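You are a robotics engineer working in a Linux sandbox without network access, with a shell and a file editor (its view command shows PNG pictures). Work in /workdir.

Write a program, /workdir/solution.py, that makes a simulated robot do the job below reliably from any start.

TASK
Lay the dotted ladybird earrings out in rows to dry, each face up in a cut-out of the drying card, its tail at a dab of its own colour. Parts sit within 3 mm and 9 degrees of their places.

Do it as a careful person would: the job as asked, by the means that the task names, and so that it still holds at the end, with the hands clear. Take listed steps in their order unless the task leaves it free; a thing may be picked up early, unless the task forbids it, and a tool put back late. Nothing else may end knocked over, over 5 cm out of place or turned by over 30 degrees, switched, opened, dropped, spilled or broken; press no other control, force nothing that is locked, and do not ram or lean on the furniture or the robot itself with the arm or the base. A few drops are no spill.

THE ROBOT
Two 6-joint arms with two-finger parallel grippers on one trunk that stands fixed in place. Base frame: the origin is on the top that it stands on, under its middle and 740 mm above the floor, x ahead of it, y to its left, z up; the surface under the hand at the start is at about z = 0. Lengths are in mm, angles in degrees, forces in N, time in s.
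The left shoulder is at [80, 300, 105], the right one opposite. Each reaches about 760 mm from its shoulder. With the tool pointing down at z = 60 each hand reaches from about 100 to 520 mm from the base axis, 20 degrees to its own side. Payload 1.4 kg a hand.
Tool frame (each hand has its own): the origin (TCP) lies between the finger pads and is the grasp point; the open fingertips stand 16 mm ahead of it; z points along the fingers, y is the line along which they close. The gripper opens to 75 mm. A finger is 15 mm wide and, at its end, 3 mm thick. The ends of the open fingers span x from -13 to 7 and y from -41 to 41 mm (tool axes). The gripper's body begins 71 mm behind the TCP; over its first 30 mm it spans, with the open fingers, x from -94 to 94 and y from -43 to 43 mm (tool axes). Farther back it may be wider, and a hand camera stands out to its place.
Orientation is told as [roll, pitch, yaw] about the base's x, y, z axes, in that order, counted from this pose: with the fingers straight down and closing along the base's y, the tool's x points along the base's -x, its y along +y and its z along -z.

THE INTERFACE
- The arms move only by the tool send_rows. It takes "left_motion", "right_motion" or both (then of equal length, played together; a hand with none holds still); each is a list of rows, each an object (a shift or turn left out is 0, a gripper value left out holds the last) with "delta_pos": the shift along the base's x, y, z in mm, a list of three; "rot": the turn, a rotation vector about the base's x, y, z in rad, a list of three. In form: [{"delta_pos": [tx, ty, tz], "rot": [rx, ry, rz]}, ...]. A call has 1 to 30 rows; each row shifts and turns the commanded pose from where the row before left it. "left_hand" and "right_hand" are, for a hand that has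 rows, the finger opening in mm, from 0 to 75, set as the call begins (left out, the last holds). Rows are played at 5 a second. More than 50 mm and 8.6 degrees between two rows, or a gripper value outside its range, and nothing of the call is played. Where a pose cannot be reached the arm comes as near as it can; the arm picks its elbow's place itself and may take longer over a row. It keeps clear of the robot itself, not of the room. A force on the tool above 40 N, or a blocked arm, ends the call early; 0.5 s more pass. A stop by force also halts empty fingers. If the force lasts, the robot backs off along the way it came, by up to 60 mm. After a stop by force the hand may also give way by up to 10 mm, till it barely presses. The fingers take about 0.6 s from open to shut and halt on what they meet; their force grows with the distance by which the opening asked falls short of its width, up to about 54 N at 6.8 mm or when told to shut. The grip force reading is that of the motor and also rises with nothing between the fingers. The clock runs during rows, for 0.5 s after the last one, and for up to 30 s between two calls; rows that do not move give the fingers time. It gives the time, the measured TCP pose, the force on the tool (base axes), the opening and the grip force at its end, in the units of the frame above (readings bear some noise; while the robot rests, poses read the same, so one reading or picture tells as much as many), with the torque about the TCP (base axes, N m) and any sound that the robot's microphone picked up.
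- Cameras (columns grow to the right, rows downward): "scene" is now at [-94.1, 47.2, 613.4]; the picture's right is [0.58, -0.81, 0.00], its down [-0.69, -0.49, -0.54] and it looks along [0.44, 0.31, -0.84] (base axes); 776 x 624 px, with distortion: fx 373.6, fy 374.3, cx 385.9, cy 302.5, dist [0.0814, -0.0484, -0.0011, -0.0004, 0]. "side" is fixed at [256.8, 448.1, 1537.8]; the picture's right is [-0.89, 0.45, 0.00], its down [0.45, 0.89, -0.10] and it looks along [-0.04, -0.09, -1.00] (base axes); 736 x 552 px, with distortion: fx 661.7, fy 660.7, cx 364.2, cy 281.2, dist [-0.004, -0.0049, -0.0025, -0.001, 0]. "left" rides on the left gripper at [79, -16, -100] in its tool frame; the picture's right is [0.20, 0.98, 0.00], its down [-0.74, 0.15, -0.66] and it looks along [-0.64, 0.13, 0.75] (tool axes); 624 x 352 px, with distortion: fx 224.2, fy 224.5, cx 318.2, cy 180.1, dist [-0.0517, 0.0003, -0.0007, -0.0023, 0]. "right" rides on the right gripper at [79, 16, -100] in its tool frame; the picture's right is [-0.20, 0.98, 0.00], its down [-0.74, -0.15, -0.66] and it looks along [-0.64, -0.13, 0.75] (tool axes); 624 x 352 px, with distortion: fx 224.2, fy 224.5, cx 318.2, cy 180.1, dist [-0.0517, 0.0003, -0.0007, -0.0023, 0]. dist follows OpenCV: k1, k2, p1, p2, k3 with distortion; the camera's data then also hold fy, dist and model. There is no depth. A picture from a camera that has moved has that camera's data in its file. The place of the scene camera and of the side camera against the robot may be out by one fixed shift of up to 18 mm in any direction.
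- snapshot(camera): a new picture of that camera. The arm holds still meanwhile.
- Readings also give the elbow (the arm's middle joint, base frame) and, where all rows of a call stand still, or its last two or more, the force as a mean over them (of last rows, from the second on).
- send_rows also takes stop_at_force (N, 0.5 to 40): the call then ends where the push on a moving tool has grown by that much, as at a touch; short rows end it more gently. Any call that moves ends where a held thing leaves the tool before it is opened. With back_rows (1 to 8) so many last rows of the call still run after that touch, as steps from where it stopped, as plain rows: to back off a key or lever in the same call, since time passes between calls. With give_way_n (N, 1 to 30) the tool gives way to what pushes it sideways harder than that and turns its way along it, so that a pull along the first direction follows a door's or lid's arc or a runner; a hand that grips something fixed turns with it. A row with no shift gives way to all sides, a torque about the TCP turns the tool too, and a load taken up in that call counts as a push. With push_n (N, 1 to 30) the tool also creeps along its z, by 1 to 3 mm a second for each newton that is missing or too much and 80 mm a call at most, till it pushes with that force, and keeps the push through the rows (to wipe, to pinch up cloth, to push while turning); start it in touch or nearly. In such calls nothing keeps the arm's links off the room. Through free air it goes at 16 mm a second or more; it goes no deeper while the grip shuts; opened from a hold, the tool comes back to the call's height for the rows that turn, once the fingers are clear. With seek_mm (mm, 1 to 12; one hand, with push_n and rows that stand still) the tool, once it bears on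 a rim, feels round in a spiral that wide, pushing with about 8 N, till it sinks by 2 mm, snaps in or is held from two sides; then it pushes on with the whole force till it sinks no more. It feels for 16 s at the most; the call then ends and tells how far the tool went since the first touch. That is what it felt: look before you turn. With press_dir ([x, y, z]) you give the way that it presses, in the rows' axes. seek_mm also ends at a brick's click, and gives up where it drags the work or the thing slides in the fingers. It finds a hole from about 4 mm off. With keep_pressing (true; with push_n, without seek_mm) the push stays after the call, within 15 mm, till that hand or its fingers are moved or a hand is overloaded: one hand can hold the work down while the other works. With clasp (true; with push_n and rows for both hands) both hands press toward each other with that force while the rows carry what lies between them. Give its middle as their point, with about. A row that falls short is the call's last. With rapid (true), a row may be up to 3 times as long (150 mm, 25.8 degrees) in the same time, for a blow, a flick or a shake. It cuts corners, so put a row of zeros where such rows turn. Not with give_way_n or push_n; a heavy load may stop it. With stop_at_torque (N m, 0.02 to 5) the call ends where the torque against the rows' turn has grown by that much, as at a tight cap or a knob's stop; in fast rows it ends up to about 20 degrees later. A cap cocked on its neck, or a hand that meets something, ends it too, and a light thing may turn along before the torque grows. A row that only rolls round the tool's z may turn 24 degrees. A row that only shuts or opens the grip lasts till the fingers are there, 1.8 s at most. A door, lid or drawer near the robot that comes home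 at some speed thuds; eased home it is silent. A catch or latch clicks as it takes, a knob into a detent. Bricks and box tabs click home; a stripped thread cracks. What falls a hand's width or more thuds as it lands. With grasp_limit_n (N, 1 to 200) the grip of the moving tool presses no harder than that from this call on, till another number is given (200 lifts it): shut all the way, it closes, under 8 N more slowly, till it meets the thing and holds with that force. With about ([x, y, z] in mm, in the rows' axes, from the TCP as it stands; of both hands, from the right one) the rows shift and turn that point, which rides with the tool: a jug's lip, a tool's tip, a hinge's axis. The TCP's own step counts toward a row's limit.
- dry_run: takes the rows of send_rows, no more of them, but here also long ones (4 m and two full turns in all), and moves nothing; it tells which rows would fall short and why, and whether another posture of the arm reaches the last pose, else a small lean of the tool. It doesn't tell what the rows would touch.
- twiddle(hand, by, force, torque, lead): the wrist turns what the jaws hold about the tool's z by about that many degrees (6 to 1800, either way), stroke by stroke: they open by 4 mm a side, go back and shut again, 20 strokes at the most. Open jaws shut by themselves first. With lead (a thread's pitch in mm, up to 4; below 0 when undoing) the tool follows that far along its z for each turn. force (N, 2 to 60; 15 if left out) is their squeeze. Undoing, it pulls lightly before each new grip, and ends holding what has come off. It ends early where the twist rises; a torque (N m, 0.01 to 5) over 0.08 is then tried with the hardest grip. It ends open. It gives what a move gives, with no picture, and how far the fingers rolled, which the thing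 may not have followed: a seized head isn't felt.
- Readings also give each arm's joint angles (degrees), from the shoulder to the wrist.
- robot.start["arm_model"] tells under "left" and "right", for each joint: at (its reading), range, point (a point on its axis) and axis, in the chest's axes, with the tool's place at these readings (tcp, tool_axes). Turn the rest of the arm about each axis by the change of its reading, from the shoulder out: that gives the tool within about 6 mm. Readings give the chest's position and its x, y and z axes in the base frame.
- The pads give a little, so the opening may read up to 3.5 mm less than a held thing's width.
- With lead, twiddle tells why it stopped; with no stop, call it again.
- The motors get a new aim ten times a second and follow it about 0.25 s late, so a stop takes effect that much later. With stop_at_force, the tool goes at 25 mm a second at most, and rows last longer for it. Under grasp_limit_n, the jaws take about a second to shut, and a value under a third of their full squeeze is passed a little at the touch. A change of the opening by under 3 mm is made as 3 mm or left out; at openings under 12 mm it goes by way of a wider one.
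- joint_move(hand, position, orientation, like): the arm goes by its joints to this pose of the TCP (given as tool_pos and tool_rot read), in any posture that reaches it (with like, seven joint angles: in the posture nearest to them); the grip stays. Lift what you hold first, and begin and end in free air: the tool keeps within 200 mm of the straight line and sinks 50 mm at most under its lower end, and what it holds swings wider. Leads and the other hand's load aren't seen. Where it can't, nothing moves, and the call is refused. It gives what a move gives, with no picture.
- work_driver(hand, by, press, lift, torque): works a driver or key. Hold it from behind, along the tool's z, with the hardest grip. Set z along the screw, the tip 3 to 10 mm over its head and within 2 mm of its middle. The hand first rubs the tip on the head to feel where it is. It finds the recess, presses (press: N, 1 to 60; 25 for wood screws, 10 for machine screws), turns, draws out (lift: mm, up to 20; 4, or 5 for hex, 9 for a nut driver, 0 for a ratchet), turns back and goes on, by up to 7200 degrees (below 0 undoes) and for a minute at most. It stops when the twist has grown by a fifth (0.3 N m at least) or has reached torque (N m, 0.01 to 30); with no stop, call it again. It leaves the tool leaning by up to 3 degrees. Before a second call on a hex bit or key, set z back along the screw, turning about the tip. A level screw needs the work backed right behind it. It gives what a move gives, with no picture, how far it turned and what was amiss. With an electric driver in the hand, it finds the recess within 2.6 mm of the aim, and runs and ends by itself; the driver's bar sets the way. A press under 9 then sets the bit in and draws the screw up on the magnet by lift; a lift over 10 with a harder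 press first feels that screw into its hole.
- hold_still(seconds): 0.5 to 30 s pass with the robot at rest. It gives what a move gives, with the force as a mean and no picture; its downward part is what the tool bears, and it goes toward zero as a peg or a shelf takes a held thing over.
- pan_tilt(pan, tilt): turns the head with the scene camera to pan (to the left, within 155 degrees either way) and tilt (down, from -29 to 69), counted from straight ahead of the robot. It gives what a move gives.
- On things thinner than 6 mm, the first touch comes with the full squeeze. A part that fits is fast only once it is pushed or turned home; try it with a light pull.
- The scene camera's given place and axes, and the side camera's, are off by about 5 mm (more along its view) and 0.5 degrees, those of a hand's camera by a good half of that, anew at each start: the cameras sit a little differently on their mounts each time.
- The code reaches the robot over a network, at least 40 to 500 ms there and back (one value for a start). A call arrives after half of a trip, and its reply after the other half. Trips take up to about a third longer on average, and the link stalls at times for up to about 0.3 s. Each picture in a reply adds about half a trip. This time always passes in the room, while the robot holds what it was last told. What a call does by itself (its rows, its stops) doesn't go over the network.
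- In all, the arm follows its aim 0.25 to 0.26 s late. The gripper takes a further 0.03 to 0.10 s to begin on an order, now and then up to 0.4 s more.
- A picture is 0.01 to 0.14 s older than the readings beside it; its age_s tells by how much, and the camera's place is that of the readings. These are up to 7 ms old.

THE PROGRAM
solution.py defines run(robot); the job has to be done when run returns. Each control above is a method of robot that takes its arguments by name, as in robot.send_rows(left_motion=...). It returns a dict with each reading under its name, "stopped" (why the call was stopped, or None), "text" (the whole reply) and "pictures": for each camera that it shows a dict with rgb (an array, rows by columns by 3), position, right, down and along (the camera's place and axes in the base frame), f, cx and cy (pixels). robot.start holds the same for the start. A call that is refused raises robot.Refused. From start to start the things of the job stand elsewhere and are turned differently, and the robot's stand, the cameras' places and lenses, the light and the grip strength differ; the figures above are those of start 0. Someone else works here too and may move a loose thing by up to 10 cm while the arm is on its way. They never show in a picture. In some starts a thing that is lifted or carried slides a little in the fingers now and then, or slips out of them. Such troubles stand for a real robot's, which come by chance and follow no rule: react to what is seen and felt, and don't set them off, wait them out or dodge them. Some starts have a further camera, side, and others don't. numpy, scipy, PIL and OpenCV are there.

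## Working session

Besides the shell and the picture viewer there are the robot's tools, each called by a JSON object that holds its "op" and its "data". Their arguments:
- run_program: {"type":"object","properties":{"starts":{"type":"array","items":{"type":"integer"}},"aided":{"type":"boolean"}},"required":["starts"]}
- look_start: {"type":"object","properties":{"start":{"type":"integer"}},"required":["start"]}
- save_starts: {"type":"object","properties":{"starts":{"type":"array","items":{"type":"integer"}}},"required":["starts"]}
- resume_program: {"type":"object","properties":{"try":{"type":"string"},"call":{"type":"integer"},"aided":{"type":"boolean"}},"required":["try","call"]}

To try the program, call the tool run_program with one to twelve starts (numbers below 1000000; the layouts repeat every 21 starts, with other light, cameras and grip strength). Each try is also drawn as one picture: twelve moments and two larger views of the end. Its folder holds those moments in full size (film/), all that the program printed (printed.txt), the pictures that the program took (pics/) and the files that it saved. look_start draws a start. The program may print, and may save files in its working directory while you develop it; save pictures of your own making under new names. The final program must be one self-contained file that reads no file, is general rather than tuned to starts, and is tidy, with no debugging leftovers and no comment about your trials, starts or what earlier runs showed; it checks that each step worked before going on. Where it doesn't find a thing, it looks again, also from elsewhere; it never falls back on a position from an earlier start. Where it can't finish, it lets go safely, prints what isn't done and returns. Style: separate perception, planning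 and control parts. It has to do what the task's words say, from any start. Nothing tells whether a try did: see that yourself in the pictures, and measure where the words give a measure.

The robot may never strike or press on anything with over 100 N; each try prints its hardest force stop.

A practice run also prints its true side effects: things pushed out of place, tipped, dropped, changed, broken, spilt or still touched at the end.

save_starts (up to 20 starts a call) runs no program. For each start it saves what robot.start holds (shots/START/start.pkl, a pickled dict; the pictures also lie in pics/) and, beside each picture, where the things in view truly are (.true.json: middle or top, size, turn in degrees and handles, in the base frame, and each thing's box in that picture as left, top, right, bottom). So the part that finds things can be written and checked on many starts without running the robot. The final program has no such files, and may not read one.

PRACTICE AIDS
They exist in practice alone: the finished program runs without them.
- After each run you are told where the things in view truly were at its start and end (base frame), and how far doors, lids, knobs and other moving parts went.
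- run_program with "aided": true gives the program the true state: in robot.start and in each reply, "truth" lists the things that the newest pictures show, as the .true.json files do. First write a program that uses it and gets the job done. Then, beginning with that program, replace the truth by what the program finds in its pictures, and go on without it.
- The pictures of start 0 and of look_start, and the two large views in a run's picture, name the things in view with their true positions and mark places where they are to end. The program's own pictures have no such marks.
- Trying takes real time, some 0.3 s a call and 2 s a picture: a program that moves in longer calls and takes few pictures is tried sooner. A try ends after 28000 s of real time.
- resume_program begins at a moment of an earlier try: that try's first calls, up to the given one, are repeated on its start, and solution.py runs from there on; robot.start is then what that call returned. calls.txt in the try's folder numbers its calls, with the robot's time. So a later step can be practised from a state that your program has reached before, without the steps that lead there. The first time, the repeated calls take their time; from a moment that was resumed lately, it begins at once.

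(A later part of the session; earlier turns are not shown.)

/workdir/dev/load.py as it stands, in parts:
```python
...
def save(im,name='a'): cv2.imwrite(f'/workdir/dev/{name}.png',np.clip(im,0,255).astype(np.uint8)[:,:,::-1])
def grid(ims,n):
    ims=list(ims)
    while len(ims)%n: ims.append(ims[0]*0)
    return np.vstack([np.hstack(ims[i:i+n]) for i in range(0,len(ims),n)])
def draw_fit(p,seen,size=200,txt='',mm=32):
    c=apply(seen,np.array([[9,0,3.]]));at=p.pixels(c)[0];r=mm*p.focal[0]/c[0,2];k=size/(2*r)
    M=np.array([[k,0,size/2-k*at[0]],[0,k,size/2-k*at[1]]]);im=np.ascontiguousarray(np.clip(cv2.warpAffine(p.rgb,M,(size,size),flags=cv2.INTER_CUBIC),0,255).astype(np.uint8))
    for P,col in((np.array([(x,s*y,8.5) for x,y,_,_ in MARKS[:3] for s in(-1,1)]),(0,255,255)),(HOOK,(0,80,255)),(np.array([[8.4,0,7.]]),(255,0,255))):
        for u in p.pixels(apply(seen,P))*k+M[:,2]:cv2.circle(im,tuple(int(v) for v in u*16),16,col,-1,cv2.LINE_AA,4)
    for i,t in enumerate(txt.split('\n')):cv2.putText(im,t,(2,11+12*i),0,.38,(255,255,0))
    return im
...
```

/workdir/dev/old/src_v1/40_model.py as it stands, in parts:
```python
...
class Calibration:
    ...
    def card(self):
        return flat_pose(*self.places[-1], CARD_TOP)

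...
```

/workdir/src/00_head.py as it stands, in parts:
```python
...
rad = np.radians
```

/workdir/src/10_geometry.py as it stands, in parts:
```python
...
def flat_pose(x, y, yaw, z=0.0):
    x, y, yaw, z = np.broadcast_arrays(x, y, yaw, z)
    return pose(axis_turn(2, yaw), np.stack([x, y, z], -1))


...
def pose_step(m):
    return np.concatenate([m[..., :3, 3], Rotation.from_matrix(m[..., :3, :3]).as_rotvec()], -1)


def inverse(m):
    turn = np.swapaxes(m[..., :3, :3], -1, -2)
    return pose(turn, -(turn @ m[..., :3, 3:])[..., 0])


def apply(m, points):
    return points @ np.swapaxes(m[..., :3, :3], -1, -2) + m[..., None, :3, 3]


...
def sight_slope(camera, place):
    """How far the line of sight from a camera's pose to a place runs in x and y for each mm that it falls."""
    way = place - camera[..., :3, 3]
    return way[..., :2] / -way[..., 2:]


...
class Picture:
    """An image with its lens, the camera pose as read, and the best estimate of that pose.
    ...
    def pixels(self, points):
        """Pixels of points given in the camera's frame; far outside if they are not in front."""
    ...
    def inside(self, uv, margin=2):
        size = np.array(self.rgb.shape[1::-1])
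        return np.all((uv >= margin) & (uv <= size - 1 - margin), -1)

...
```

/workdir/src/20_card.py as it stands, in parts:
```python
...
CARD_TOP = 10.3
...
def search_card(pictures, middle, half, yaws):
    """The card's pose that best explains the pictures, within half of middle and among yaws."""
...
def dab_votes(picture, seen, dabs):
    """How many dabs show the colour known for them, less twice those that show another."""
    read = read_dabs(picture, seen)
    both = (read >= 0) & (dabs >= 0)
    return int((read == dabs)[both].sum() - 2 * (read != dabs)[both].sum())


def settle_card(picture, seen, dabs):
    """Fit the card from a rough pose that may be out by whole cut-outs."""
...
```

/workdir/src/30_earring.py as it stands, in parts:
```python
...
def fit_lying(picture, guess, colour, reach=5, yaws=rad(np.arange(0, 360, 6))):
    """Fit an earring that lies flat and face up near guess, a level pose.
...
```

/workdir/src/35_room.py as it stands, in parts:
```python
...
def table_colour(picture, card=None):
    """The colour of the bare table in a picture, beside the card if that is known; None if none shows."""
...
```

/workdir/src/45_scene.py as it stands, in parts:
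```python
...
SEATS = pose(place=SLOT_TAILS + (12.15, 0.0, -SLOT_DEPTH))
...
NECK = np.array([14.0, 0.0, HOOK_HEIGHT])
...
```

{"op": "run_program", "data": {"starts": [78,81,84,86,89,92,93,96,97,98,100,101]}}

```text
start 78: the program ran to its end; ended at 1248 s after 806 calls; force stops 0; side effects: none; picture: runs/025_start78/film.png
truly, at the start (base frame, mm): drying card middle [261.0, -48.0, 6.0], turned -90.0 degrees; red ladybird earring middle [395.0, -128.0, 5.0], turned -111.0 degrees; red ladybird earring middle [258.0, -254.0, 5.0], turned -127.0 degrees; yellow ladybird earring middle [340.0, 256.0, 5.0], turned -130.0 degrees; yellow ladybird earring middle [169.0, 320.0, 5.0], turned -61.0 degrees; green ladybird earring middle [156.0, -342.0, 5.0], turned -75.0 degrees; green ladybird earring middle [293.0, 331.0, 5.0], turned 150.0 degrees; white ladybird earring middle [412.0, -201.0, 5.0], turned -8.0 degrees; white ladybird earring middle [445.0, 325.0, 5.0], turned 137.0 degrees; green ladybird earring middle [347.0, -317.0, 5.0], turned -6.0 degrees; green ladybird earring middle [141.0, 76.0, 5.0], turned -156.0 degrees; white ladybird earring middle [402.0, -337.0, 5.0], turned -106.0 degrees; white ladybird earring middle [385.0, 207.0, 5.0], turned -89.0 degrees; red ladybird earring middle [238.0, -339.0, 5.0], turned -70.0 degrees; red ladybird earring middle [345.0, -260.0, 5.0], turned -121.0 degrees; yellow ladybird earring middle [445.0, 93.0, 5.0], turned -174.0 degrees
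truly, at the end (base frame, mm): drying card middle [261.0, -48.0, 6.0], turned -90.0 degrees; red ladybird earring middle [310.0, 78.0, 13.0], turned -90.0 degrees; red ladybird earring middle [230.0, -65.0, 13.0], turned -91.0 degrees; yellow ladybird earring middle [309.0, 6.0, 13.0], turned -90.0 degrees; yellow ladybird earring middle [308.0, -30.0, 13.0], turned -90.0 degrees; green ladybird earring middle [308.0, -102.0, 13.0], turned -90.0 degrees; green ladybird earring middle [232.0, 42.0, 13.0], turned -91.0 degrees; white ladybird earring middle [231.0, -30.0, 13.0], turned -91.0 degrees; white ladybird earring middle [308.0, -138.0, 13.0], turned -91.0 degrees; green ladybird earring middle [308.0, -66.0, 13.0], turned -91.0 degrees; green ladybird earring middle [232.0, 79.0, 13.0], turned -90.0 degrees; white ladybird earring middle [308.0, -174.0, 13.0], turned -90.0 degrees; white ladybird earring middle [231.0, 7.0, 13.0], turned -91.0 degrees; red ladybird earring middle [230.0, -102.0, 13.0], turned -91.0 degrees; red ladybird earring middle [309.0, 42.0, 13.0], turned -90.0 degrees; yellow ladybird earring middle [230.0, -137.0, 13.0], turned -91.0 degrees
All earrings lie in their cut-outs.

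start 81: the program ran to its end; ended at 1214 s after 803 calls; force stops 0; side effects: none; picture: runs/025_start81/film.png
truly, at the start (base frame, mm): drying card middle [332.0, -28.0, 6.0], turned -87.0 degrees; red ladybird earring middle [275.0, -233.0, 5.0], turned 90.0 degrees; red ladybird earring middle [224.0, -278.0, 5.0], turned 127.0 degrees; yellow ladybird earring middle [329.0, 283.0, 5.0], turned 29.0 degrees; yellow ladybird earring middle [225.0, 233.0, 5.0], turned -168.0 degrees; green ladybird earring middle [175.0, -204.0, 5.0], turned -167.0 degrees; green ladybird earring middle [326.0, 227.0, 5.0], turned -95.0 degrees; white ladybird earring middle [422.0, -231.0, 5.0], turned -56.0 degrees; white ladybird earring middle [439.0, 288.0, 5.0], turned -142.0 degrees; green ladybird earring middle [444.0, -372.0, 5.0], turned 67.0 degrees; green ladybird earring middle [112.0, 105.0, 5.0], turned 4.0 degrees; white ladybird earring middle [414.0, -280.0, 5.0], turned -87.0 degrees; white ladybird earring middle [390.0, 167.0, 5.0], turned 77.0 degrees; red ladybird earring middle [378.0, -346.0, 5.0], turned -69.0 degrees; red ladybird earring middle [346.0, -240.0, 5.0], turned 86.0 degrees; yellow ladybird earring middle [465.0, 223.0, 5.0], turned 29.0 degrees
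truly, at the end (base frame, mm): drying card middle [332.0, -28.0, 6.0], turned -87.0 degrees; red ladybird earring middle [305.0, -83.0, 13.0], turned -86.0 degrees; red ladybird earring middle [302.0, -47.0, 13.0], turned -87.0 degrees; yellow ladybird earring middle [306.0, -119.0, 13.0], turned -88.0 degrees; yellow ladybird earring middle [377.0, 28.0, 13.0], turned -86.0 degrees; green ladybird earring middle [382.0, -79.0, 13.0], turned -87.0 degrees; green ladybird earring middle [295.0, 97.0, 13.0], turned -87.0 degrees; white ladybird earring middle [386.0, -151.0, 13.0], turned -88.0 degrees; white ladybird earring middle [384.0, -115.0, 13.0], turned -87.0 degrees; green ladybird earring middle [380.0, -44.0, 13.0], turned -88.0 degrees; green ladybird earring middle [297.0, 60.0, 13.0], turned -88.0 degrees; white ladybird earring middle [300.0, -12.0, 13.0], turned -88.0 degrees; white ladybird earring middle [299.0, 24.0, 13.0], turned -86.0 degrees; red ladybird earring middle [373.0, 101.0, 13.0], turned -87.0 degrees; red ladybird earring middle [376.0, 64.0, 13.0], turned -87.0 degrees; yellow ladybird earring middle [379.0, -8.0, 13.0], turned -86.0 degrees
All earrings lie in their cut-outs.

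start 84: the program ran to its end; ended at 927 s after 587 calls; force stops 0; side effects: none; picture: runs/025_start84/film.png
truly, at the start (base frame, mm): drying card middle [275.0, 360.0, 6.0], turned -90.0 degrees; red ladybird earring middle [198.0, 116.0, 5.0], turned -117.0 degrees; red ladybird earring middle [59.0, 149.0, 5.0], turned -59.0 degrees; yellow ladybird earring middle [227.0, 765.0, 5.0], turned 116.0 degrees; yellow ladybird earring middle [47.0, 627.0, 5.0], turned -42.0 degrees; green ladybird earring middle [148.0, 314.0, 5.0], turned -7.0 degrees; green ladybird earring middle [255.0, 647.0, 5.0], turned -103.0 degrees; white ladybird earring middle [406.0, 136.0, 5.0], turned -47.0 degrees; white ladybird earring middle [373.0, 674.0, 5.0], turned -73.0 degrees; green ladybird earring middle [371.0, 9.0, 5.0], turned -126.0 degrees; green ladybird earring middle [104.0, 599.0, 5.0], turned 157.0 degrees; white ladybird earring middle [341.0, 93.0, 5.0], turned -74.0 degrees; white ladybird earring middle [362.0, 627.0, 5.0], turned -87.0 degrees; red ladybird earring middle [271.0, 111.0, 5.0], turned 107.0 degrees; red ladybird earring middle [267.0, 160.0, 5.0], turned -121.0 degrees; yellow ladybird earring middle [418.0, 525.0, 5.0], turned 12.0 degrees
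truly, at the end (base frame, mm): drying card middle [275.0, 360.0, 6.0], turned -90.0 degrees; red ladybird earring middle [245.0, 306.0, 13.0], turned -90.0 degrees; red ladybird earring middle [245.0, 342.0, 13.0], turned -90.0 degrees; yellow ladybird earring middle [323.0, 414.0, 13.0], turned -90.0 degrees; yellow ladybird earring middle [245.0, 234.0, 13.0], turned -90.0 degrees; green ladybird earring middle [246.0, 486.0, 13.0], turned -90.0 degrees; green ladybird earring middle [323.0, 306.0, 13.0], turned -90.0 degrees; white ladybird earring middle [244.0, 414.0, 13.0], turned -90.0 degrees; white ladybird earring middle [323.0, 270.0, 13.0], turned -90.0 degrees; green ladybird earring middle [324.0, 342.0, 13.0], turned -90.0 degrees; green ladybird earring middle [244.0, 450.0, 13.0], turned -91.0 degrees; white ladybird earring middle [245.0, 378.0, 13.0], turned -90.0 degrees; white ladybird earring middle [323.0, 234.0, 13.0], turned -89.0 degrees; red ladybird earring middle [324.0, 451.0, 13.0], turned -89.0 degrees; red ladybird earring middle [323.0, 487.0, 13.0], turned -90.0 degrees; yellow ladybird earring middle [323.0, 379.0, 13.0], turned -89.0 degrees
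All earrings lie in their cut-outs.

start 86: the program ran to its end; ended at 1533 s after 850 calls; force stops 0; side effects: none; picture: runs/025_start86/film.png
truly, at the start (base frame, mm): drying card middle [276.0, 6.0, 6.0], turned -87.0 degrees; red ladybird earring middle [281.0, -232.0, 5.0], turned -156.0 degrees; red ladybird earring middle [201.0, -222.0, 5.0], turned -40.0 degrees; yellow ladybird earring middle [314.0, 313.0, 5.0], turned -143.0 degrees; yellow ladybird earring middle [187.0, 252.0, 5.0], turned -157.0 degrees; green ladybird earring middle [91.0, -131.0, 5.0], turned -41.0 degrees; green ladybird earring middle [295.0, 420.0, 5.0], turned 77.0 degrees; white ladybird earring middle [429.0, -121.0, 5.0], turned -32.0 degrees; white ladybird earring middle [418.0, 248.0, 5.0], turned -78.0 degrees; green ladybird earring middle [476.0, -268.0, 5.0], turned -116.0 degrees; green ladybird earring middle [-29.0, 129.0, 5.0], turned 21.0 degrees; white ladybird earring middle [372.0, -310.0, 5.0], turned -89.0 degrees; white ladybird earring middle [338.0, 230.0, 5.0], turned 7.0 degrees; red ladybird earring middle [195.0, -295.0, 5.0], turned -110.0 degrees; red ladybird earring middle [388.0, -233.0, 5.0], turned 36.0 degrees; yellow ladybird earring middle [436.0, 31.0, 5.0], turned 144.0 degrees
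truly, at the end (base frame, mm): drying card middle [208.0, 36.0, 6.0], turned -87.0 degrees; red ladybird earring middle [251.0, 129.0, 13.0], turned -86.0 degrees; red ladybird earring middle [179.0, 17.0, 13.0], turned -88.0 degrees; yellow ladybird earring middle [183.0, -56.0, 13.0], turned -87.0 degrees; yellow ladybird earring middle [253.0, 93.0, 13.0], turned -87.0 degrees; green ladybird earring middle [259.0, -15.0, 13.0], turned -87.0 degrees; green ladybird earring middle [172.0, 125.0, 13.0], turned -88.0 degrees; white ladybird earring middle [261.0, -51.0, 13.0], turned -86.0 degrees; white ladybird earring middle [177.0, 52.0, 13.0], turned -87.0 degrees; green ladybird earring middle [257.0, 21.0, 13.0], turned -87.0 degrees; green ladybird earring middle [172.0, 161.0, 13.0], turned -86.0 degrees; white ladybird earring middle [263.0, -86.0, 13.0], turned -86.0 degrees; white ladybird earring middle [175.0, 88.0, 13.0], turned -87.0 degrees; red ladybird earring middle [181.0, -20.0, 13.0], turned -89.0 degrees; red ladybird earring middle [250.0, 164.0, 13.0], turned -87.0 degrees; yellow ladybird earring middle [185.0, -90.0, 13.0], turned -88.0 degrees
All earrings lie in their cut-outs.

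start 89: the program ran to its end; ended at 1111 s after 759 calls; force stops 0; side effects: none; picture: runs/025_start89/film.png
truly, at the start (base frame, mm): drying card middle [244.0, 61.0, 6.0], turned -93.0 degrees; red ladybird earring middle [240.0, -197.0, 5.0], turned -135.0 degrees; red ladybird earring middle [156.0, -241.0, 5.0], turned 43.0 degrees; yellow ladybird earring middle [359.0, 342.0, 5.0], turned -66.0 degrees; yellow ladybird earring middle [283.0, 400.0, 5.0], turned 9.0 degrees; green ladybird earring middle [82.0, -99.0, 5.0], turned 20.0 degrees; green ladybird earring middle [270.0, 330.0, 5.0], turned -56.0 degrees; white ladybird earring middle [402.0, -76.0, 5.0], turned -96.0 degrees; white ladybird earring middle [359.0, 392.0, 5.0], turned 64.0 degrees; green ladybird earring middle [382.0, -305.0, 5.0], turned -29.0 degrees; green ladybird earring middle [198.0, 320.0, 5.0], turned 56.0 degrees; white ladybird earring middle [269.0, -265.0, 5.0], turned 176.0 degrees; white ladybird earring middle [381.0, 183.0, 5.0], turned -69.0 degrees; red ladybird earring middle [204.0, -317.0, 5.0], turned -87.0 degrees; red ladybird earring middle [316.0, -157.0, 5.0], turned -133.0 degrees; yellow ladybird earring middle [340.0, 273.0, 5.0], turned -35.0 degrees
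truly, at the end (base frame, mm): drying card middle [244.0, 61.0, 6.0], turned -93.0 degrees; red ladybird earring middle [298.0, 148.0, 13.0], turned -94.0 degrees; red ladybird earring middle [211.0, 9.0, 13.0], turned -94.0 degrees; yellow ladybird earring middle [293.0, 77.0, 13.0], turned -93.0 degrees; yellow ladybird earring middle [210.0, -27.0, 13.0], turned -93.0 degrees; green ladybird earring middle [289.0, 4.0, 13.0], turned -93.0 degrees; green ladybird earring middle [219.0, 153.0, 13.0], turned -93.0 degrees; white ladybird earring middle [287.0, -32.0, 13.0], turned -93.0 degrees; white ladybird earring middle [216.0, 81.0, 13.0], turned -93.0 degrees; green ladybird earring middle [291.0, 41.0, 13.0], turned -92.0 degrees; green ladybird earring middle [222.0, 188.0, 13.0], turned -94.0 degrees; white ladybird earring middle [285.0, -67.0, 13.0], turned -94.0 degrees; white ladybird earring middle [217.0, 117.0, 13.0], turned -94.0 degrees; red ladybird earring middle [299.0, 184.0, 13.0], turned -93.0 degrees; red ladybird earring middle [213.0, 45.0, 13.0], turned -93.0 degrees; yellow ladybird earring middle [207.0, -63.0, 13.0], turned -94.0 degrees
All earrings lie in their cut-outs.

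start 92: the program ran to its end; ended at 1124 s after 706 calls; force stops 0; side effects: none; picture: runs/025_start92/film.png
truly, at the start (base frame, mm): drying card middle [251.0, -1.0, 6.0], turned 172.0 degrees; red ladybird earring middle [275.0, -183.0, 5.0], turned 101.0 degrees; red ladybird earring middle [234.0, -327.0, 5.0], turned 20.0 degrees; yellow ladybird earring middle [351.0, 230.0, 5.0], turned -166.0 degrees; yellow ladybird earring middle [43.0, 172.0, 5.0], turned 176.0 degrees; green ladybird earring middle [148.0, -153.0, 5.0], turned 45.0 degrees; green ladybird earring middle [200.0, 208.0, 5.0], turned -133.0 degrees; white ladybird earring middle [428.0, -190.0, 5.0], turned -120.0 degrees; white ladybird earring middle [267.0, 350.0, 5.0], turned -132.0 degrees; green ladybird earring middle [397.0, -397.0, 5.0], turned -20.0 degrees; green ladybird earring middle [126.0, 184.0, 5.0], turned -104.0 degrees; white ladybird earring middle [319.0, -373.0, 5.0], turned 126.0 degrees; white ladybird earring middle [343.0, 166.0, 5.0], turned -9.0 degrees; red ladybird earring middle [345.0, -302.0, 5.0], turned 66.0 degrees; red ladybird earring middle [359.0, -158.0, 5.0], turned 150.0 degrees; yellow ladybird earring middle [389.0, 146.0, 5.0], turned -159.0 degrees
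truly, at the end (base frame, mm): drying card middle [251.0, -1.0, 6.0], turned 172.0 degrees; red ladybird earring middle [237.0, 31.0, 13.0], turned 171.0 degrees; red ladybird earring middle [332.0, -63.0, 13.0], turned 171.0 degrees; yellow ladybird earring middle [166.0, 42.0, 13.0], turned 172.0 degrees; yellow ladybird earring middle [261.0, -53.0, 13.0], turned 172.0 degrees; green ladybird earring middle [225.0, -47.0, 13.0], turned 172.0 degrees; green ladybird earring middle [343.0, 14.0, 13.0], turned 171.0 degrees; white ladybird earring middle [154.0, -36.0, 13.0], turned 172.0 degrees; white ladybird earring middle [274.0, 25.0, 13.0], turned 172.0 degrees; green ladybird earring middle [380.0, 10.0, 13.0], turned 172.0 degrees; green ladybird earring middle [190.0, -42.0, 13.0], turned 171.0 degrees; white ladybird earring middle [119.0, -30.0, 13.0], turned 172.0 degrees; white ladybird earring middle [308.0, 20.0, 13.0], turned 171.0 degrees; red ladybird earring middle [201.0, 36.0, 13.0], turned 172.0 degrees; red ladybird earring middle [368.0, -67.0, 13.0], turned 172.0 degrees; yellow ladybird earring middle [130.0, 47.0, 13.0], turned 172.0 degrees
All earrings lie in their cut-outs.

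start 93: the program ran to its end; ended at 1035 s after 642 calls; force stops 0; side effects: none; picture: runs/025_start93/film.png
truly, at the start (base frame, mm): drying card middle [223.0, 306.0, 6.0], turned -93.0 degrees; red ladybird earring middle [167.0, 77.0, 5.0], turned -150.0 degrees; red ladybird earring middle [84.0, -10.0, 5.0], turned -105.0 degrees; yellow ladybird earring middle [319.0, 649.0, 5.0], turned -115.0 degrees; yellow ladybird earring middle [15.0, 439.0, 5.0], turned 41.0 degrees; green ladybird earring middle [59.0, 141.0, 5.0], turned 56.0 degrees; green ladybird earring middle [186.0, 609.0, 5.0], turned -164.0 degrees; white ladybird earring middle [348.0, 168.0, 5.0], turned 178.0 degrees; white ladybird earring middle [265.0, 640.0, 5.0], turned 168.0 degrees; green ladybird earring middle [457.0, -41.0, 5.0], turned -102.0 degrees; green ladybird earring middle [55.0, 511.0, 5.0], turned -2.0 degrees; white ladybird earring middle [229.0, 69.0, 5.0], turned -42.0 degrees; white ladybird earring middle [298.0, 506.0, 5.0], turned -39.0 degrees; red ladybird earring middle [215.0, -41.0, 5.0], turned -93.0 degrees; red ladybird earring middle [336.0, 79.0, 5.0], turned -107.0 degrees; yellow ladybird earring middle [355.0, 325.0, 5.0], turned -52.0 degrees
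truly, at the end (base frame, mm): drying card middle [223.0, 306.0, 6.0], turned -93.0 degrees; red ladybird earring middle [276.0, 393.0, 13.0], turned -93.0 degrees; red ladybird earring middle [191.0, 252.0, 13.0], turned -93.0 degrees; yellow ladybird earring middle [273.0, 357.0, 13.0], turned -93.0 degrees; yellow ladybird earring middle [188.0, 218.0, 13.0], turned -92.0 degrees; green ladybird earring middle [201.0, 433.0, 13.0], turned -92.0 degrees; green ladybird earring middle [269.0, 249.0, 13.0], turned -93.0 degrees; white ladybird earring middle [197.0, 361.0, 13.0], turned -93.0 degrees; white ladybird earring middle [195.0, 325.0, 13.0], turned -93.0 degrees; green ladybird earring middle [198.0, 397.0, 13.0], turned -93.0 degrees; green ladybird earring middle [271.0, 285.0, 13.0], turned -93.0 degrees; white ladybird earring middle [266.0, 213.0, 13.0], turned -93.0 degrees; white ladybird earring middle [264.0, 177.0, 13.0], turned -93.0 degrees; red ladybird earring middle [193.0, 289.0, 13.0], turned -93.0 degrees; red ladybird earring middle [277.0, 428.0, 13.0], turned -93.0 degrees; yellow ladybird earring middle [272.0, 321.0, 13.0], turned -93.0 degrees
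All earrings lie in their cut-outs.

start 96: the program ran to its end; ended at 965 s after 623 calls; force stops 0; side effects: none; picture: runs/025_start96/film.png
truly, at the start (base frame, mm): drying card middle [234.0, 198.0, 6.0], turned -90.0 degrees; red ladybird earring middle [157.0, -47.0, 5.0], turned 103.0 degrees; red ladybird earring middle [43.0, -139.0, 5.0], turned -165.0 degrees; yellow ladybird earring middle [280.0, 561.0, 5.0], turned -1.0 degrees; yellow ladybird earring middle [103.0, 424.0, 5.0], turned 81.0 degrees; green ladybird earring middle [-38.0, 142.0, 5.0], turned -141.0 degrees; green ladybird earring middle [120.0, 542.0, 5.0], turned -95.0 degrees; white ladybird earring middle [365.0, 52.0, 5.0], turned -56.0 degrees; white ladybird earring middle [460.0, 484.0, 5.0], turned -111.0 degrees; green ladybird earring middle [365.0, -118.0, 5.0], turned -108.0 degrees; green ladybird earring middle [-53.0, 415.0, 5.0], turned -51.0 degrees; white ladybird earring middle [249.0, -74.0, 5.0], turned -115.0 degrees; white ladybird earring middle [325.0, 448.0, 5.0], turned -72.0 degrees; red ladybird earring middle [252.0, -123.0, 5.0], turned -84.0 degrees; red ladybird earring middle [235.0, -18.0, 5.0], turned -127.0 degrees; yellow ladybird earring middle [363.0, 387.0, 5.0], turned -102.0 degrees
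truly, at the end (base frame, mm): drying card middle [234.0, 198.0, 6.0], turned -90.0 degrees; red ladybird earring middle [203.0, 145.0, 13.0], turned -90.0 degrees; red ladybird earring middle [283.0, 323.0, 15.0], turned -95.0 degrees; yellow ladybird earring middle [281.0, 216.0, 13.0], turned -90.0 degrees; yellow ladybird earring middle [203.0, 108.0, 13.0], turned -91.0 degrees; green ladybird earring middle [281.0, 144.0, 13.0], turned -90.0 degrees; green ladybird earring middle [205.0, 288.0, 13.0], turned -90.0 degrees; white ladybird earring middle [281.0, 72.0, 13.0], turned -91.0 degrees; white ladybird earring middle [204.0, 252.0, 13.0], turned -90.0 degrees; green ladybird earring middle [205.0, 324.0, 13.0], turned -91.0 degrees; green ladybird earring middle [282.0, 180.0, 13.0], turned -90.0 degrees; white ladybird earring middle [281.0, 108.0, 13.0], turned -90.0 degrees; white ladybird earring middle [204.0, 216.0, 13.0], turned -91.0 degrees; red ladybird earring middle [282.0, 288.0, 13.0], turned -90.0 degrees; red ladybird earring middle [203.0, 180.0, 13.0], turned -91.0 degrees; yellow ladybird earring middle [282.0, 252.0, 13.0], turned -91.0 degrees
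All earrings lie in their cut-outs.

start 97: the program ran to its end; ended at 981 s after 631 calls; force stops 0; side effects: none; picture: runs/025_start97/film.png
truly, at the start (base frame, mm): drying card middle [247.0, 361.0, 6.0], turned -89.0 degrees; red ladybird earring middle [157.0, 130.0, 5.0], turned -138.0 degrees; red ladybird earring middle [242.0, 89.0, 5.0], turned 56.0 degrees; yellow ladybird earring middle [339.0, 678.0, 5.0], turned -135.0 degrees; yellow ladybird earring middle [111.0, 607.0, 5.0], turned 133.0 degrees; green ladybird earring middle [88.0, 86.0, 5.0], turned 86.0 degrees; green ladybird earring middle [241.0, 627.0, 5.0], turned -100.0 degrees; white ladybird earring middle [324.0, 114.0, 5.0], turned 1.0 degrees; white ladybird earring middle [439.0, 630.0, 5.0], turned -52.0 degrees; green ladybird earring middle [475.0, 45.0, 5.0], turned -163.0 degrees; green ladybird earring middle [189.0, 577.0, 5.0], turned -172.0 degrees; white ladybird earring middle [399.0, 38.0, 5.0], turned -106.0 degrees; white ladybird earring middle [369.0, 569.0, 5.0], turned -63.0 degrees; red ladybird earring middle [278.0, 11.0, 5.0], turned 76.0 degrees; red ladybird earring middle [406.0, 196.0, 5.0], turned 73.0 degrees; yellow ladybird earring middle [396.0, 408.0, 5.0], turned -101.0 degrees
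truly, at the end (base frame, mm): drying card middle [247.0, 361.0, 6.0], turned -89.0 degrees; red ladybird earring middle [294.0, 452.0, 13.0], turned -88.0 degrees; red ladybird earring middle [293.0, 488.0, 13.0], turned -88.0 degrees; yellow ladybird earring middle [219.0, 270.0, 13.0], turned -89.0 degrees; yellow ladybird earring middle [220.0, 234.0, 13.0], turned -90.0 degrees; green ladybird earring middle [215.0, 450.0, 13.0], turned -88.0 degrees; green ladybird earring middle [296.0, 308.0, 13.0], turned -88.0 degrees; white ladybird earring middle [216.0, 377.0, 13.0], turned -90.0 degrees; white ladybird earring middle [297.0, 236.0, 13.0], turned -88.0 degrees; green ladybird earring middle [295.0, 344.0, 13.0], turned -88.0 degrees; green ladybird earring middle [215.0, 487.0, 13.0], turned -88.0 degrees; white ladybird earring middle [297.0, 271.0, 13.0], turned -89.0 degrees; white ladybird earring middle [216.0, 414.0, 13.0], turned -89.0 degrees; red ladybird earring middle [219.0, 306.0, 13.0], turned -89.0 degrees; red ladybird earring middle [217.0, 341.0, 13.0], turned -89.0 degrees; yellow ladybird earring middle [294.0, 379.0, 13.0], turned -89.0 degrees
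All earrings lie in their cut-outs.

start 98: the program ran to its end; ended at 935 s after 613 calls; force stops 0; side effects: none; picture: runs/025_start98/film.png
truly, at the start (base frame, mm): drying card middle [270.0, 351.0, 6.0], turned -90.0 degrees; red ladybird earring middle [275.0, 141.0, 5.0], turned -153.0 degrees; red ladybird earring middle [24.0, 157.0, 5.0], turned -141.0 degrees; yellow ladybird earring middle [198.0, 769.0, 5.0], turned -142.0 degrees; yellow ladybird earring middle [145.0, 623.0, 5.0], turned 153.0 degrees; green ladybird earring middle [104.0, 176.0, 5.0], turned 79.0 degrees; green ladybird earring middle [293.0, 696.0, 5.0], turned -106.0 degrees; white ladybird earring middle [449.0, 129.0, 5.0], turned -68.0 degrees; white ladybird earring middle [510.0, 705.0, 5.0], turned -70.0 degrees; green ladybird earring middle [413.0, 21.0, 5.0], turned -118.0 degrees; green ladybird earring middle [68.0, 476.0, 5.0], turned -144.0 degrees; white ladybird earring middle [446.0, 84.0, 5.0], turned -94.0 degrees; white ladybird earring middle [231.0, 565.0, 5.0], turned -156.0 degrees; red ladybird earring middle [281.0, 43.0, 5.0], turned 154.0 degrees; red ladybird earring middle [358.0, 156.0, 5.0], turned -123.0 degrees; yellow ladybird earring middle [378.0, 599.0, 5.0], turned -148.0 degrees
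truly, at the end (base frame, mm): drying card middle [270.0, 351.0, 6.0], turned -90.0 degrees; red ladybird earring middle [241.0, 298.0, 13.0], turned -90.0 degrees; red ladybird earring middle [240.0, 333.0, 13.0], turned -91.0 degrees; yellow ladybird earring middle [319.0, 406.0, 13.0], turned -90.0 degrees; yellow ladybird earring middle [240.0, 225.0, 13.0], turned -90.0 degrees; green ladybird earring middle [239.0, 478.0, 13.0], turned -91.0 degrees; green ladybird earring middle [319.0, 334.0, 13.0], turned -90.0 degrees; white ladybird earring middle [319.0, 261.0, 13.0], turned -91.0 degrees; white ladybird earring middle [240.0, 369.0, 13.0], turned -90.0 degrees; green ladybird earring middle [318.0, 297.0, 13.0], turned -90.0 degrees; green ladybird earring middle [240.0, 442.0, 13.0], turned -91.0 degrees; white ladybird earring middle [318.0, 225.0, 13.0], turned -90.0 degrees; white ladybird earring middle [241.0, 406.0, 13.0], turned -89.0 degrees; red ladybird earring middle [319.0, 478.0, 13.0], turned -90.0 degrees; red ladybird earring middle [320.0, 441.0, 13.0], turned -90.0 degrees; yellow ladybird earring middle [319.0, 370.0, 13.0], turned -89.0 degrees
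All earrings lie in their cut-outs.

start 100: the program ran to its end; ended at 1140 s after 777 calls; force stops 0; side effects: none; picture: runs/025_start100/film.png
truly, at the start (base frame, mm): drying card middle [297.0, -28.0, 6.0], turned -91.0 degrees; red ladybird earring middle [155.0, -121.0, 5.0], turned -93.0 degrees; red ladybird earring middle [226.0, -305.0, 5.0], turned -148.0 degrees; yellow ladybird earring middle [342.0, 305.0, 5.0], turned 108.0 degrees; yellow ladybird earring middle [218.0, 232.0, 5.0], turned 24.0 degrees; green ladybird earring middle [86.0, -141.0, 5.0], turned 47.0 degrees; green ladybird earring middle [342.0, 251.0, 5.0], turned -76.0 degrees; white ladybird earring middle [442.0, -202.0, 5.0], turned 127.0 degrees; white ladybird earring middle [480.0, 316.0, 5.0], turned -41.0 degrees; green ladybird earring middle [377.0, -317.0, 5.0], turned -148.0 degrees; green ladybird earring middle [134.0, 6.0, 5.0], turned -93.0 degrees; white ladybird earring middle [496.0, -303.0, 5.0], turned 94.0 degrees; white ladybird earring middle [367.0, 167.0, 5.0], turned -46.0 degrees; red ladybird earring middle [215.0, -361.0, 5.0], turned -67.0 degrees; red ladybird earring middle [373.0, -241.0, 5.0], turned -103.0 degrees; yellow ladybird earring middle [432.0, 160.0, 5.0], turned -151.0 degrees
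truly, at the end (base frame, mm): drying card middle [296.0, -29.0, 6.0], turned -91.0 degrees; red ladybird earring middle [346.0, 61.0, 13.0], turned -91.0 degrees; red ladybird earring middle [265.0, -82.0, 13.0], turned -92.0 degrees; yellow ladybird earring middle [344.0, -12.0, 13.0], turned -91.0 degrees; yellow ladybird earring middle [264.0, -119.0, 13.0], turned -90.0 degrees; green ladybird earring middle [344.0, -83.0, 13.0], turned -90.0 degrees; green ladybird earring middle [268.0, 98.0, 13.0], turned -91.0 degrees; white ladybird earring middle [266.0, -10.0, 13.0], turned -90.0 degrees; white ladybird earring middle [342.0, -155.0, 13.0], turned -91.0 degrees; green ladybird earring middle [344.0, -47.0, 13.0], turned -91.0 degrees; green ladybird earring middle [267.0, 63.0, 13.0], turned -89.0 degrees; white ladybird earring middle [343.0, -119.0, 13.0], turned -91.0 degrees; white ladybird earring middle [267.0, 25.0, 13.0], turned -90.0 degrees; red ladybird earring middle [266.0, -46.0, 13.0], turned -91.0 degrees; red ladybird earring middle [347.0, 96.0, 13.0], turned -93.0 degrees; yellow ladybird earring middle [345.0, 24.0, 13.0], turned -90.0 degrees
All earrings lie in their cut-outs.

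start 101: the program ran to its end; ended at 976 s after 617 calls; force stops 0; side effects: none; picture: runs/025_start101/film.png
truly, at the start (base frame, mm): drying card middle [215.0, 235.0, 6.0], turned 86.0 degrees; red ladybird earring middle [250.0, 4.0, 5.0], turned -22.0 degrees; red ladybird earring middle [166.0, -68.0, 5.0], turned -129.0 degrees; yellow ladybird earring middle [403.0, 553.0, 5.0], turned 30.0 degrees; yellow ladybird earring middle [305.0, 624.0, 5.0], turned 49.0 degrees; green ladybird earring middle [35.0, 89.0, 5.0], turned 28.0 degrees; green ladybird earring middle [292.0, 551.0, 5.0], turned -7.0 degrees; white ladybird earring middle [507.0, 25.0, 5.0], turned -72.0 degrees; white ladybird earring middle [363.0, 635.0, 5.0], turned 179.0 degrees; green ladybird earring middle [449.0, -40.0, 5.0], turned 153.0 degrees; green ladybird earring middle [99.0, 465.0, 5.0], turned -70.0 degrees; white ladybird earring middle [342.0, -41.0, 5.0], turned 151.0 degrees; white ladybird earring middle [368.0, 390.0, 5.0], turned -162.0 degrees; red ladybird earring middle [278.0, -99.0, 5.0], turned 103.0 degrees; red ladybird earring middle [347.0, 85.0, 5.0], turned -170.0 degrees; yellow ladybird earring middle [388.0, 487.0, 5.0], turned -108.0 degrees
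truly, at the end (base frame, mm): drying card middle [215.0, 235.0, 6.0], turned 86.0 degrees; red ladybird earring middle [161.0, 149.0, 13.0], turned 85.0 degrees; red ladybird earring middle [249.0, 286.0, 13.0], turned 85.0 degrees; yellow ladybird earring middle [254.0, 359.0, 13.0], turned 87.0 degrees; yellow ladybird earring middle [166.0, 220.0, 13.0], turned 86.0 degrees; green ladybird earring middle [237.0, 107.0, 13.0], turned 87.0 degrees; green ladybird earring middle [168.0, 256.0, 13.0], turned 86.0 degrees; white ladybird earring middle [174.0, 328.0, 13.0], turned 86.0 degrees; white ladybird earring middle [176.0, 364.0, 13.0], turned 85.0 degrees; green ladybird earring middle [172.0, 292.0, 13.0], turned 86.0 degrees; green ladybird earring middle [239.0, 142.0, 13.0], turned 86.0 degrees; white ladybird earring middle [242.0, 179.0, 13.0], turned 86.0 degrees; white ladybird earring middle [245.0, 215.0, 13.0], turned 85.0 degrees; red ladybird earring middle [246.0, 251.0, 13.0], turned 86.0 degrees; red ladybird earring middle [159.0, 112.0, 13.0], turned 86.0 degrees; yellow ladybird earring middle [251.0, 322.0, 13.0], turned 86.0 degrees
All earrings lie in their cut-outs.
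```

```bash
cd /workdir; ls runs/025_start96 runs/025_start96/film; ls runs/025_start96/pics | tail -30; cat runs/025_start96/printed.txt; diff -q solution.py runs/025_start96/solution.py; cp solution.py dev/old/solution_025.py; cp -r src dev/old/src_v9
```

```text
runs/025_start96:
calls.txt
film
film.png
pics
printed.txt
solution.py

runs/025_start96/film:
00_0s.png
01_29s.png
02_69s.png
03_110s.png
04_142s.png
05_227s.png
06_322s.png
07_506s.png
08_598s.png
09_699s.png
10_868s.png
11_965s.png
629_left.json
629_left.png
632_left.json
632_left.png
635_left.json
635_left.png
638_left.json
638_left.png
641_left.json
641_left.png
644_left.json
644_left.png
647_left.json
647_left.png
651_left.json
651_left.png
654_left.json
654_left.png
657_left.json
657_left.png
660_left.json
660_left.png
663_left.json
663_left.png
666_left.json
666_left.png
669_left.json
669_left.png
672_left.json
672_left.png
All earrings lie in their cut-outs.
```

View /workdir/runs/025_start96/film.png

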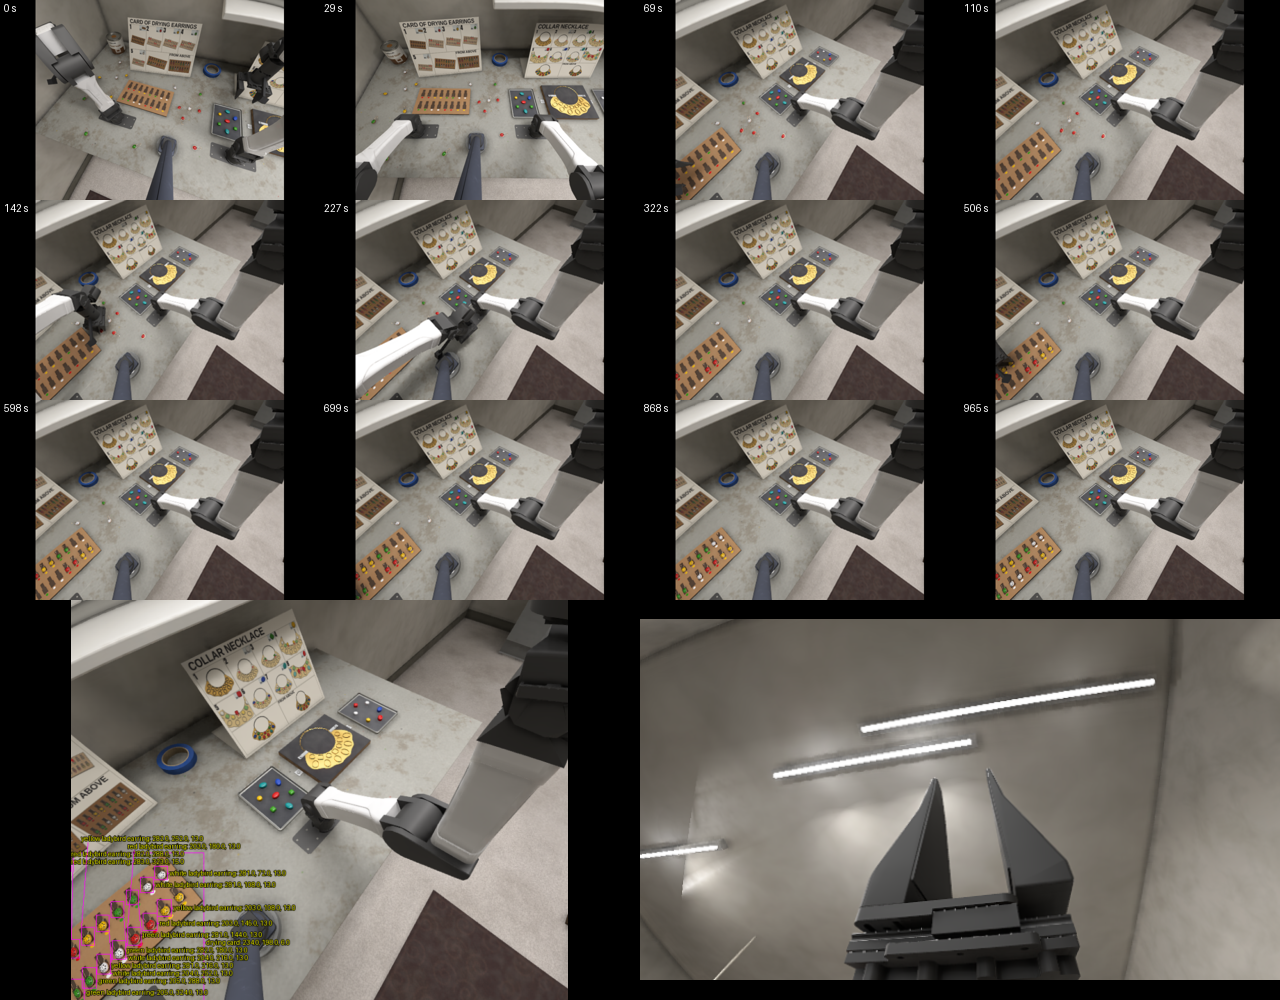

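View /workdir/runs/025_start86/film.png

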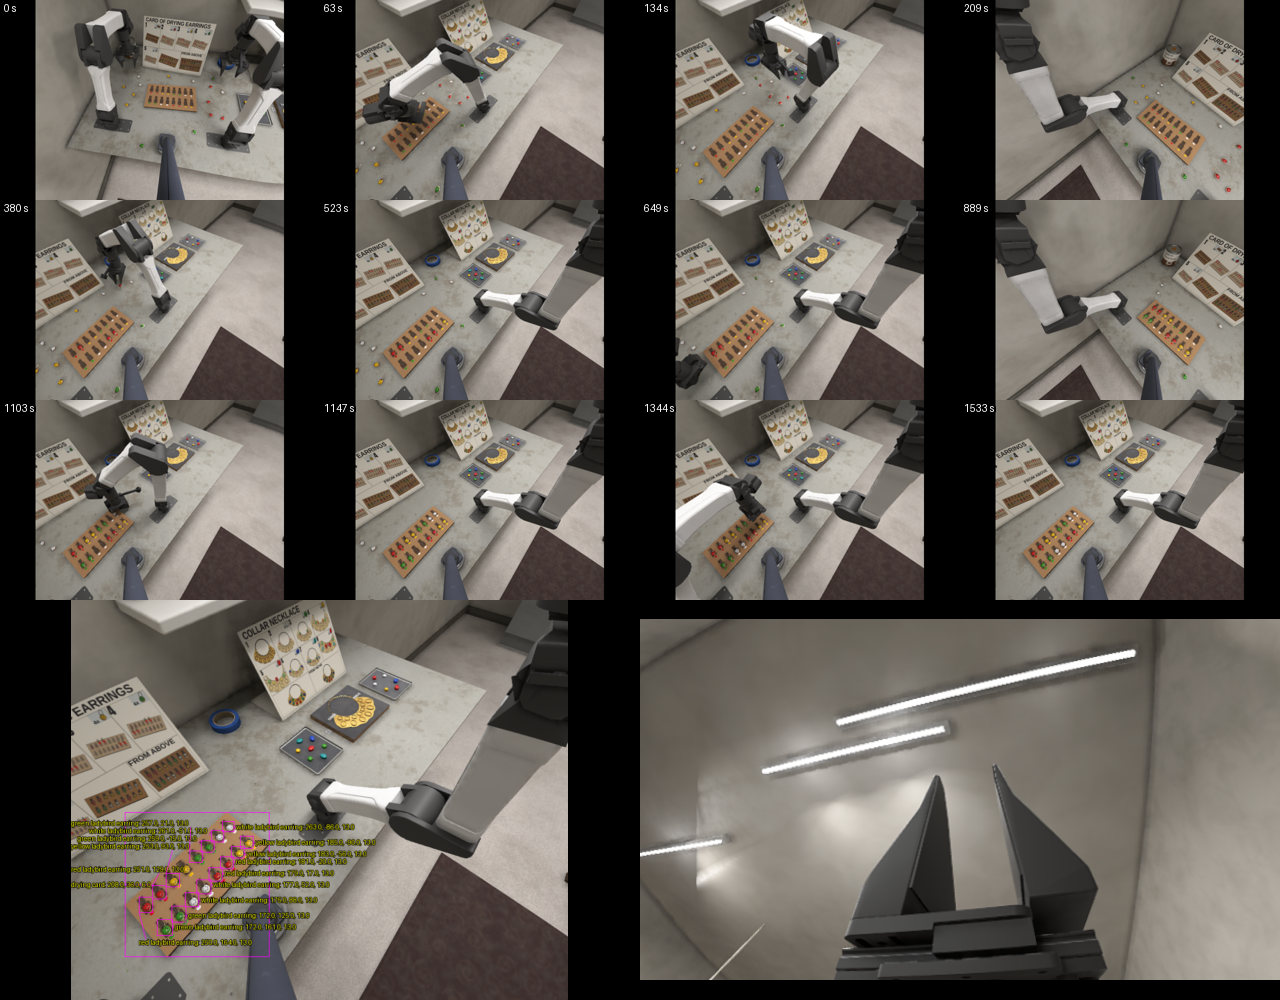

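```bash
cd /workdir; cat > dev/k21.py <<'EOF'
exec(open('/workdir/dev/load.py').read())
d='/workdir/runs/025_start96'; card=flat_pose(234,198,0,CARD_TOP); dabs=np.array((0,0,1,1,2,2,3,3,2,2,3,3,0,0,1,1))
files=sorted(glob.glob(d+'/pics/*_left.png'),key=lambda f:int(f.split('/')[-1].split('_')[0]))
ims=[]; corr=np.eye(4); slot=0
for f in files[12:]:
    j=json.load(open(f[:-4]+'.json')); j['rgb']=cv2.imread(f)[:,:,::-1]; p=Picture(j)
    s=apply(inverse(p.pose)@card@SEATS[slot],np.zeros((1,3)))
    if not p.inside(p.pixels(s),20)[0] or np.linalg.norm(s)>230: continue
    c=search_card([p],card[:2,3],(50.,50.),rad(np.arange(-8,9,2))); fit=settle_card(p,inverse(p.pose)@c,dabs)
    if fit is None or fit.count<100 or dab_votes(p,fit.seen,dabs)<2: continue
    p.pose=card@inverse(fit.seen); n=table_colour(p,card); p.neutral=p.neutral if n is None else n
    seat=card@SEATS[slot]; e=fit_lying(p,seat,0,4,rad(np.arange(-10,11,5)))
    if e is None: continue
    cam=inverse(seat)@p.pose; ly=cam@e.seen; sl=sight_slope(cam,NECK)
    print(f.split('/')[-1],'slope',sl,'neck',apply(ly,NECK[None])[0,:2],'tip',apply(ly,np.array([[32,0,.6]]))[0,:2],'pose',pose_step(ly)[[0,1,5]]*[1,1,57.3],'%.2f'%e.score)
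    ims.append(draw_fit(p,e.seen,250,f.split('/')[-1]))
save(grid(ims[:4]+ims[-11:],5))
EOF
python3 dev/k21.py
```

```text
172_left.png slope [ 1.35 -0.36] neck [17.09 -1.96] tip [35.07 -2.67] pose [ 3.1  -1.4  -2.29] 1.19
176_left.png slope [ 1.35 -0.35] neck [17.41 -1.99] tip [35.4 -2.6] pose [ 3.41 -1.52 -1.92] 1.14
182_left.png slope [ 1.33 -0.41] neck [19.74 -2.38] tip [37.74 -2.31] pose [ 5.74 -2.44  0.23] 1.08
184_left.png slope [ 1.32 -0.43] neck [20.16 -2.1 ] tip [38.16 -2.25] pose [ 6.16 -1.98 -0.49] 1.09
187_left.png slope [ 1.32 -0.42] neck [20.24 -2.29] tip [38.24 -2.49] pose [ 6.24 -2.14 -0.62] 1.09
190_left.png slope [ 0.95 -0.31] neck [13.62 -0.97] tip [31.58 -2.18] pose [-0.35 -0.02 -3.88] 1.60
212_left.png slope [0.86 0.39] neck [13.68  0.11] tip [31.66 -0.69] pose [-0.31  0.73 -2.56] 1.58
227_left.png slope [0.75 0.36] neck [13.52  0.04] tip [31.51 -0.7 ] pose [-0.47  0.62 -2.37] 1.60
262_left.png slope [ 0.87 -0.28] neck [13.56 -1.12] tip [31.5  -2.59] pose [-0.4   0.02 -4.68] 1.57
267_left.png slope [ 1.11 -0.36] neck [13.78 -1.18] tip [31.73 -2.52] pose [-0.18 -0.14 -4.28] 1.64
270_left.png slope [ 0.86 -0.28] neck [13.59 -1.01] tip [31.54 -2.4 ] pose [-0.37  0.07 -4.43] 1.55
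291_left.png slope [-0.41 -0.08] neck [12.25 -0.54] tip [30.21 -1.7 ] pose [-1.72  0.35 -3.68] 1.69
295_left.png slope [-0.5 -0.4] neck [12.1  -1.09] tip [30.05 -2.43] pose [-1.86 -0.05 -4.27] 1.56
301_left.png slope [-0.63 -0.52] neck [11.95 -1.33] tip [29.9  -2.66] pose [-2.01 -0.29 -4.26] 1.73
304_left.png slope [-0.49 -0.41] neck [12.1  -1.11] tip [30.05 -2.45] pose [-1.86 -0.08 -4.25] 1.57
316_left.png slope [-0.13 -0.38] neck [12.8  -0.98] tip [30.75 -2.32] pose [-1.16  0.07 -4.28] 1.62
319_left.png slope [ 0.93 -0.5 ] neck [13.44 -1.33] tip [31.39 -2.76] pose [-0.51 -0.23 -4.53] 1.55
324_left.png slope [ 1.27 -0.67] neck [13.68 -1.53] tip [31.62 -2.95] pose [-0.28 -0.43 -4.52] 1.63
328_left.png slope [ 0.94 -0.49] neck [13.38 -1.37] tip [31.32 -2.87] pose [-0.57 -0.2  -4.78] 1.52
498_left.png slope [0.74 0.1 ] neck [13.53 -0.4 ] tip [31.49 -1.65] pose [-0.43  0.57 -3.99] 1.23
501_left.png slope [0.86 0.11] neck [13.43 -0.34] tip [31.4  -1.38] pose [-0.54  0.47 -3.31] 1.01
503_left.png slope [0.86 0.11] neck [13.38 -0.34] tip [31.35 -1.38] pose [-0.6   0.46 -3.29] 1.02
507_left.png slope [0.68 0.09] neck [13.42 -0.29] tip [31.4  -1.22] pose [-0.56  0.44 -2.97] 1.55
641_left.png slope [0.57 0.07] neck [13.37 -0.29] tip [31.35 -1.27] pose [-0.61  0.47 -3.12] 1.59
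644_left.png slope [-0.28  0.29] neck [12.4  -0.27] tip [30.37 -1.42] pose [-1.57  0.62 -3.64] 1.75
660_left.png slope [-0.01  0.13] neck [12.91 -0.45] tip [30.86 -1.76] pose [-1.06  0.58 -4.19] 1.67
663_left.png slope [-0.   0.5] neck [12.93 -0.01] tip [30.9  -1.05] pose [-1.05  0.8  -3.32] 1.62
```

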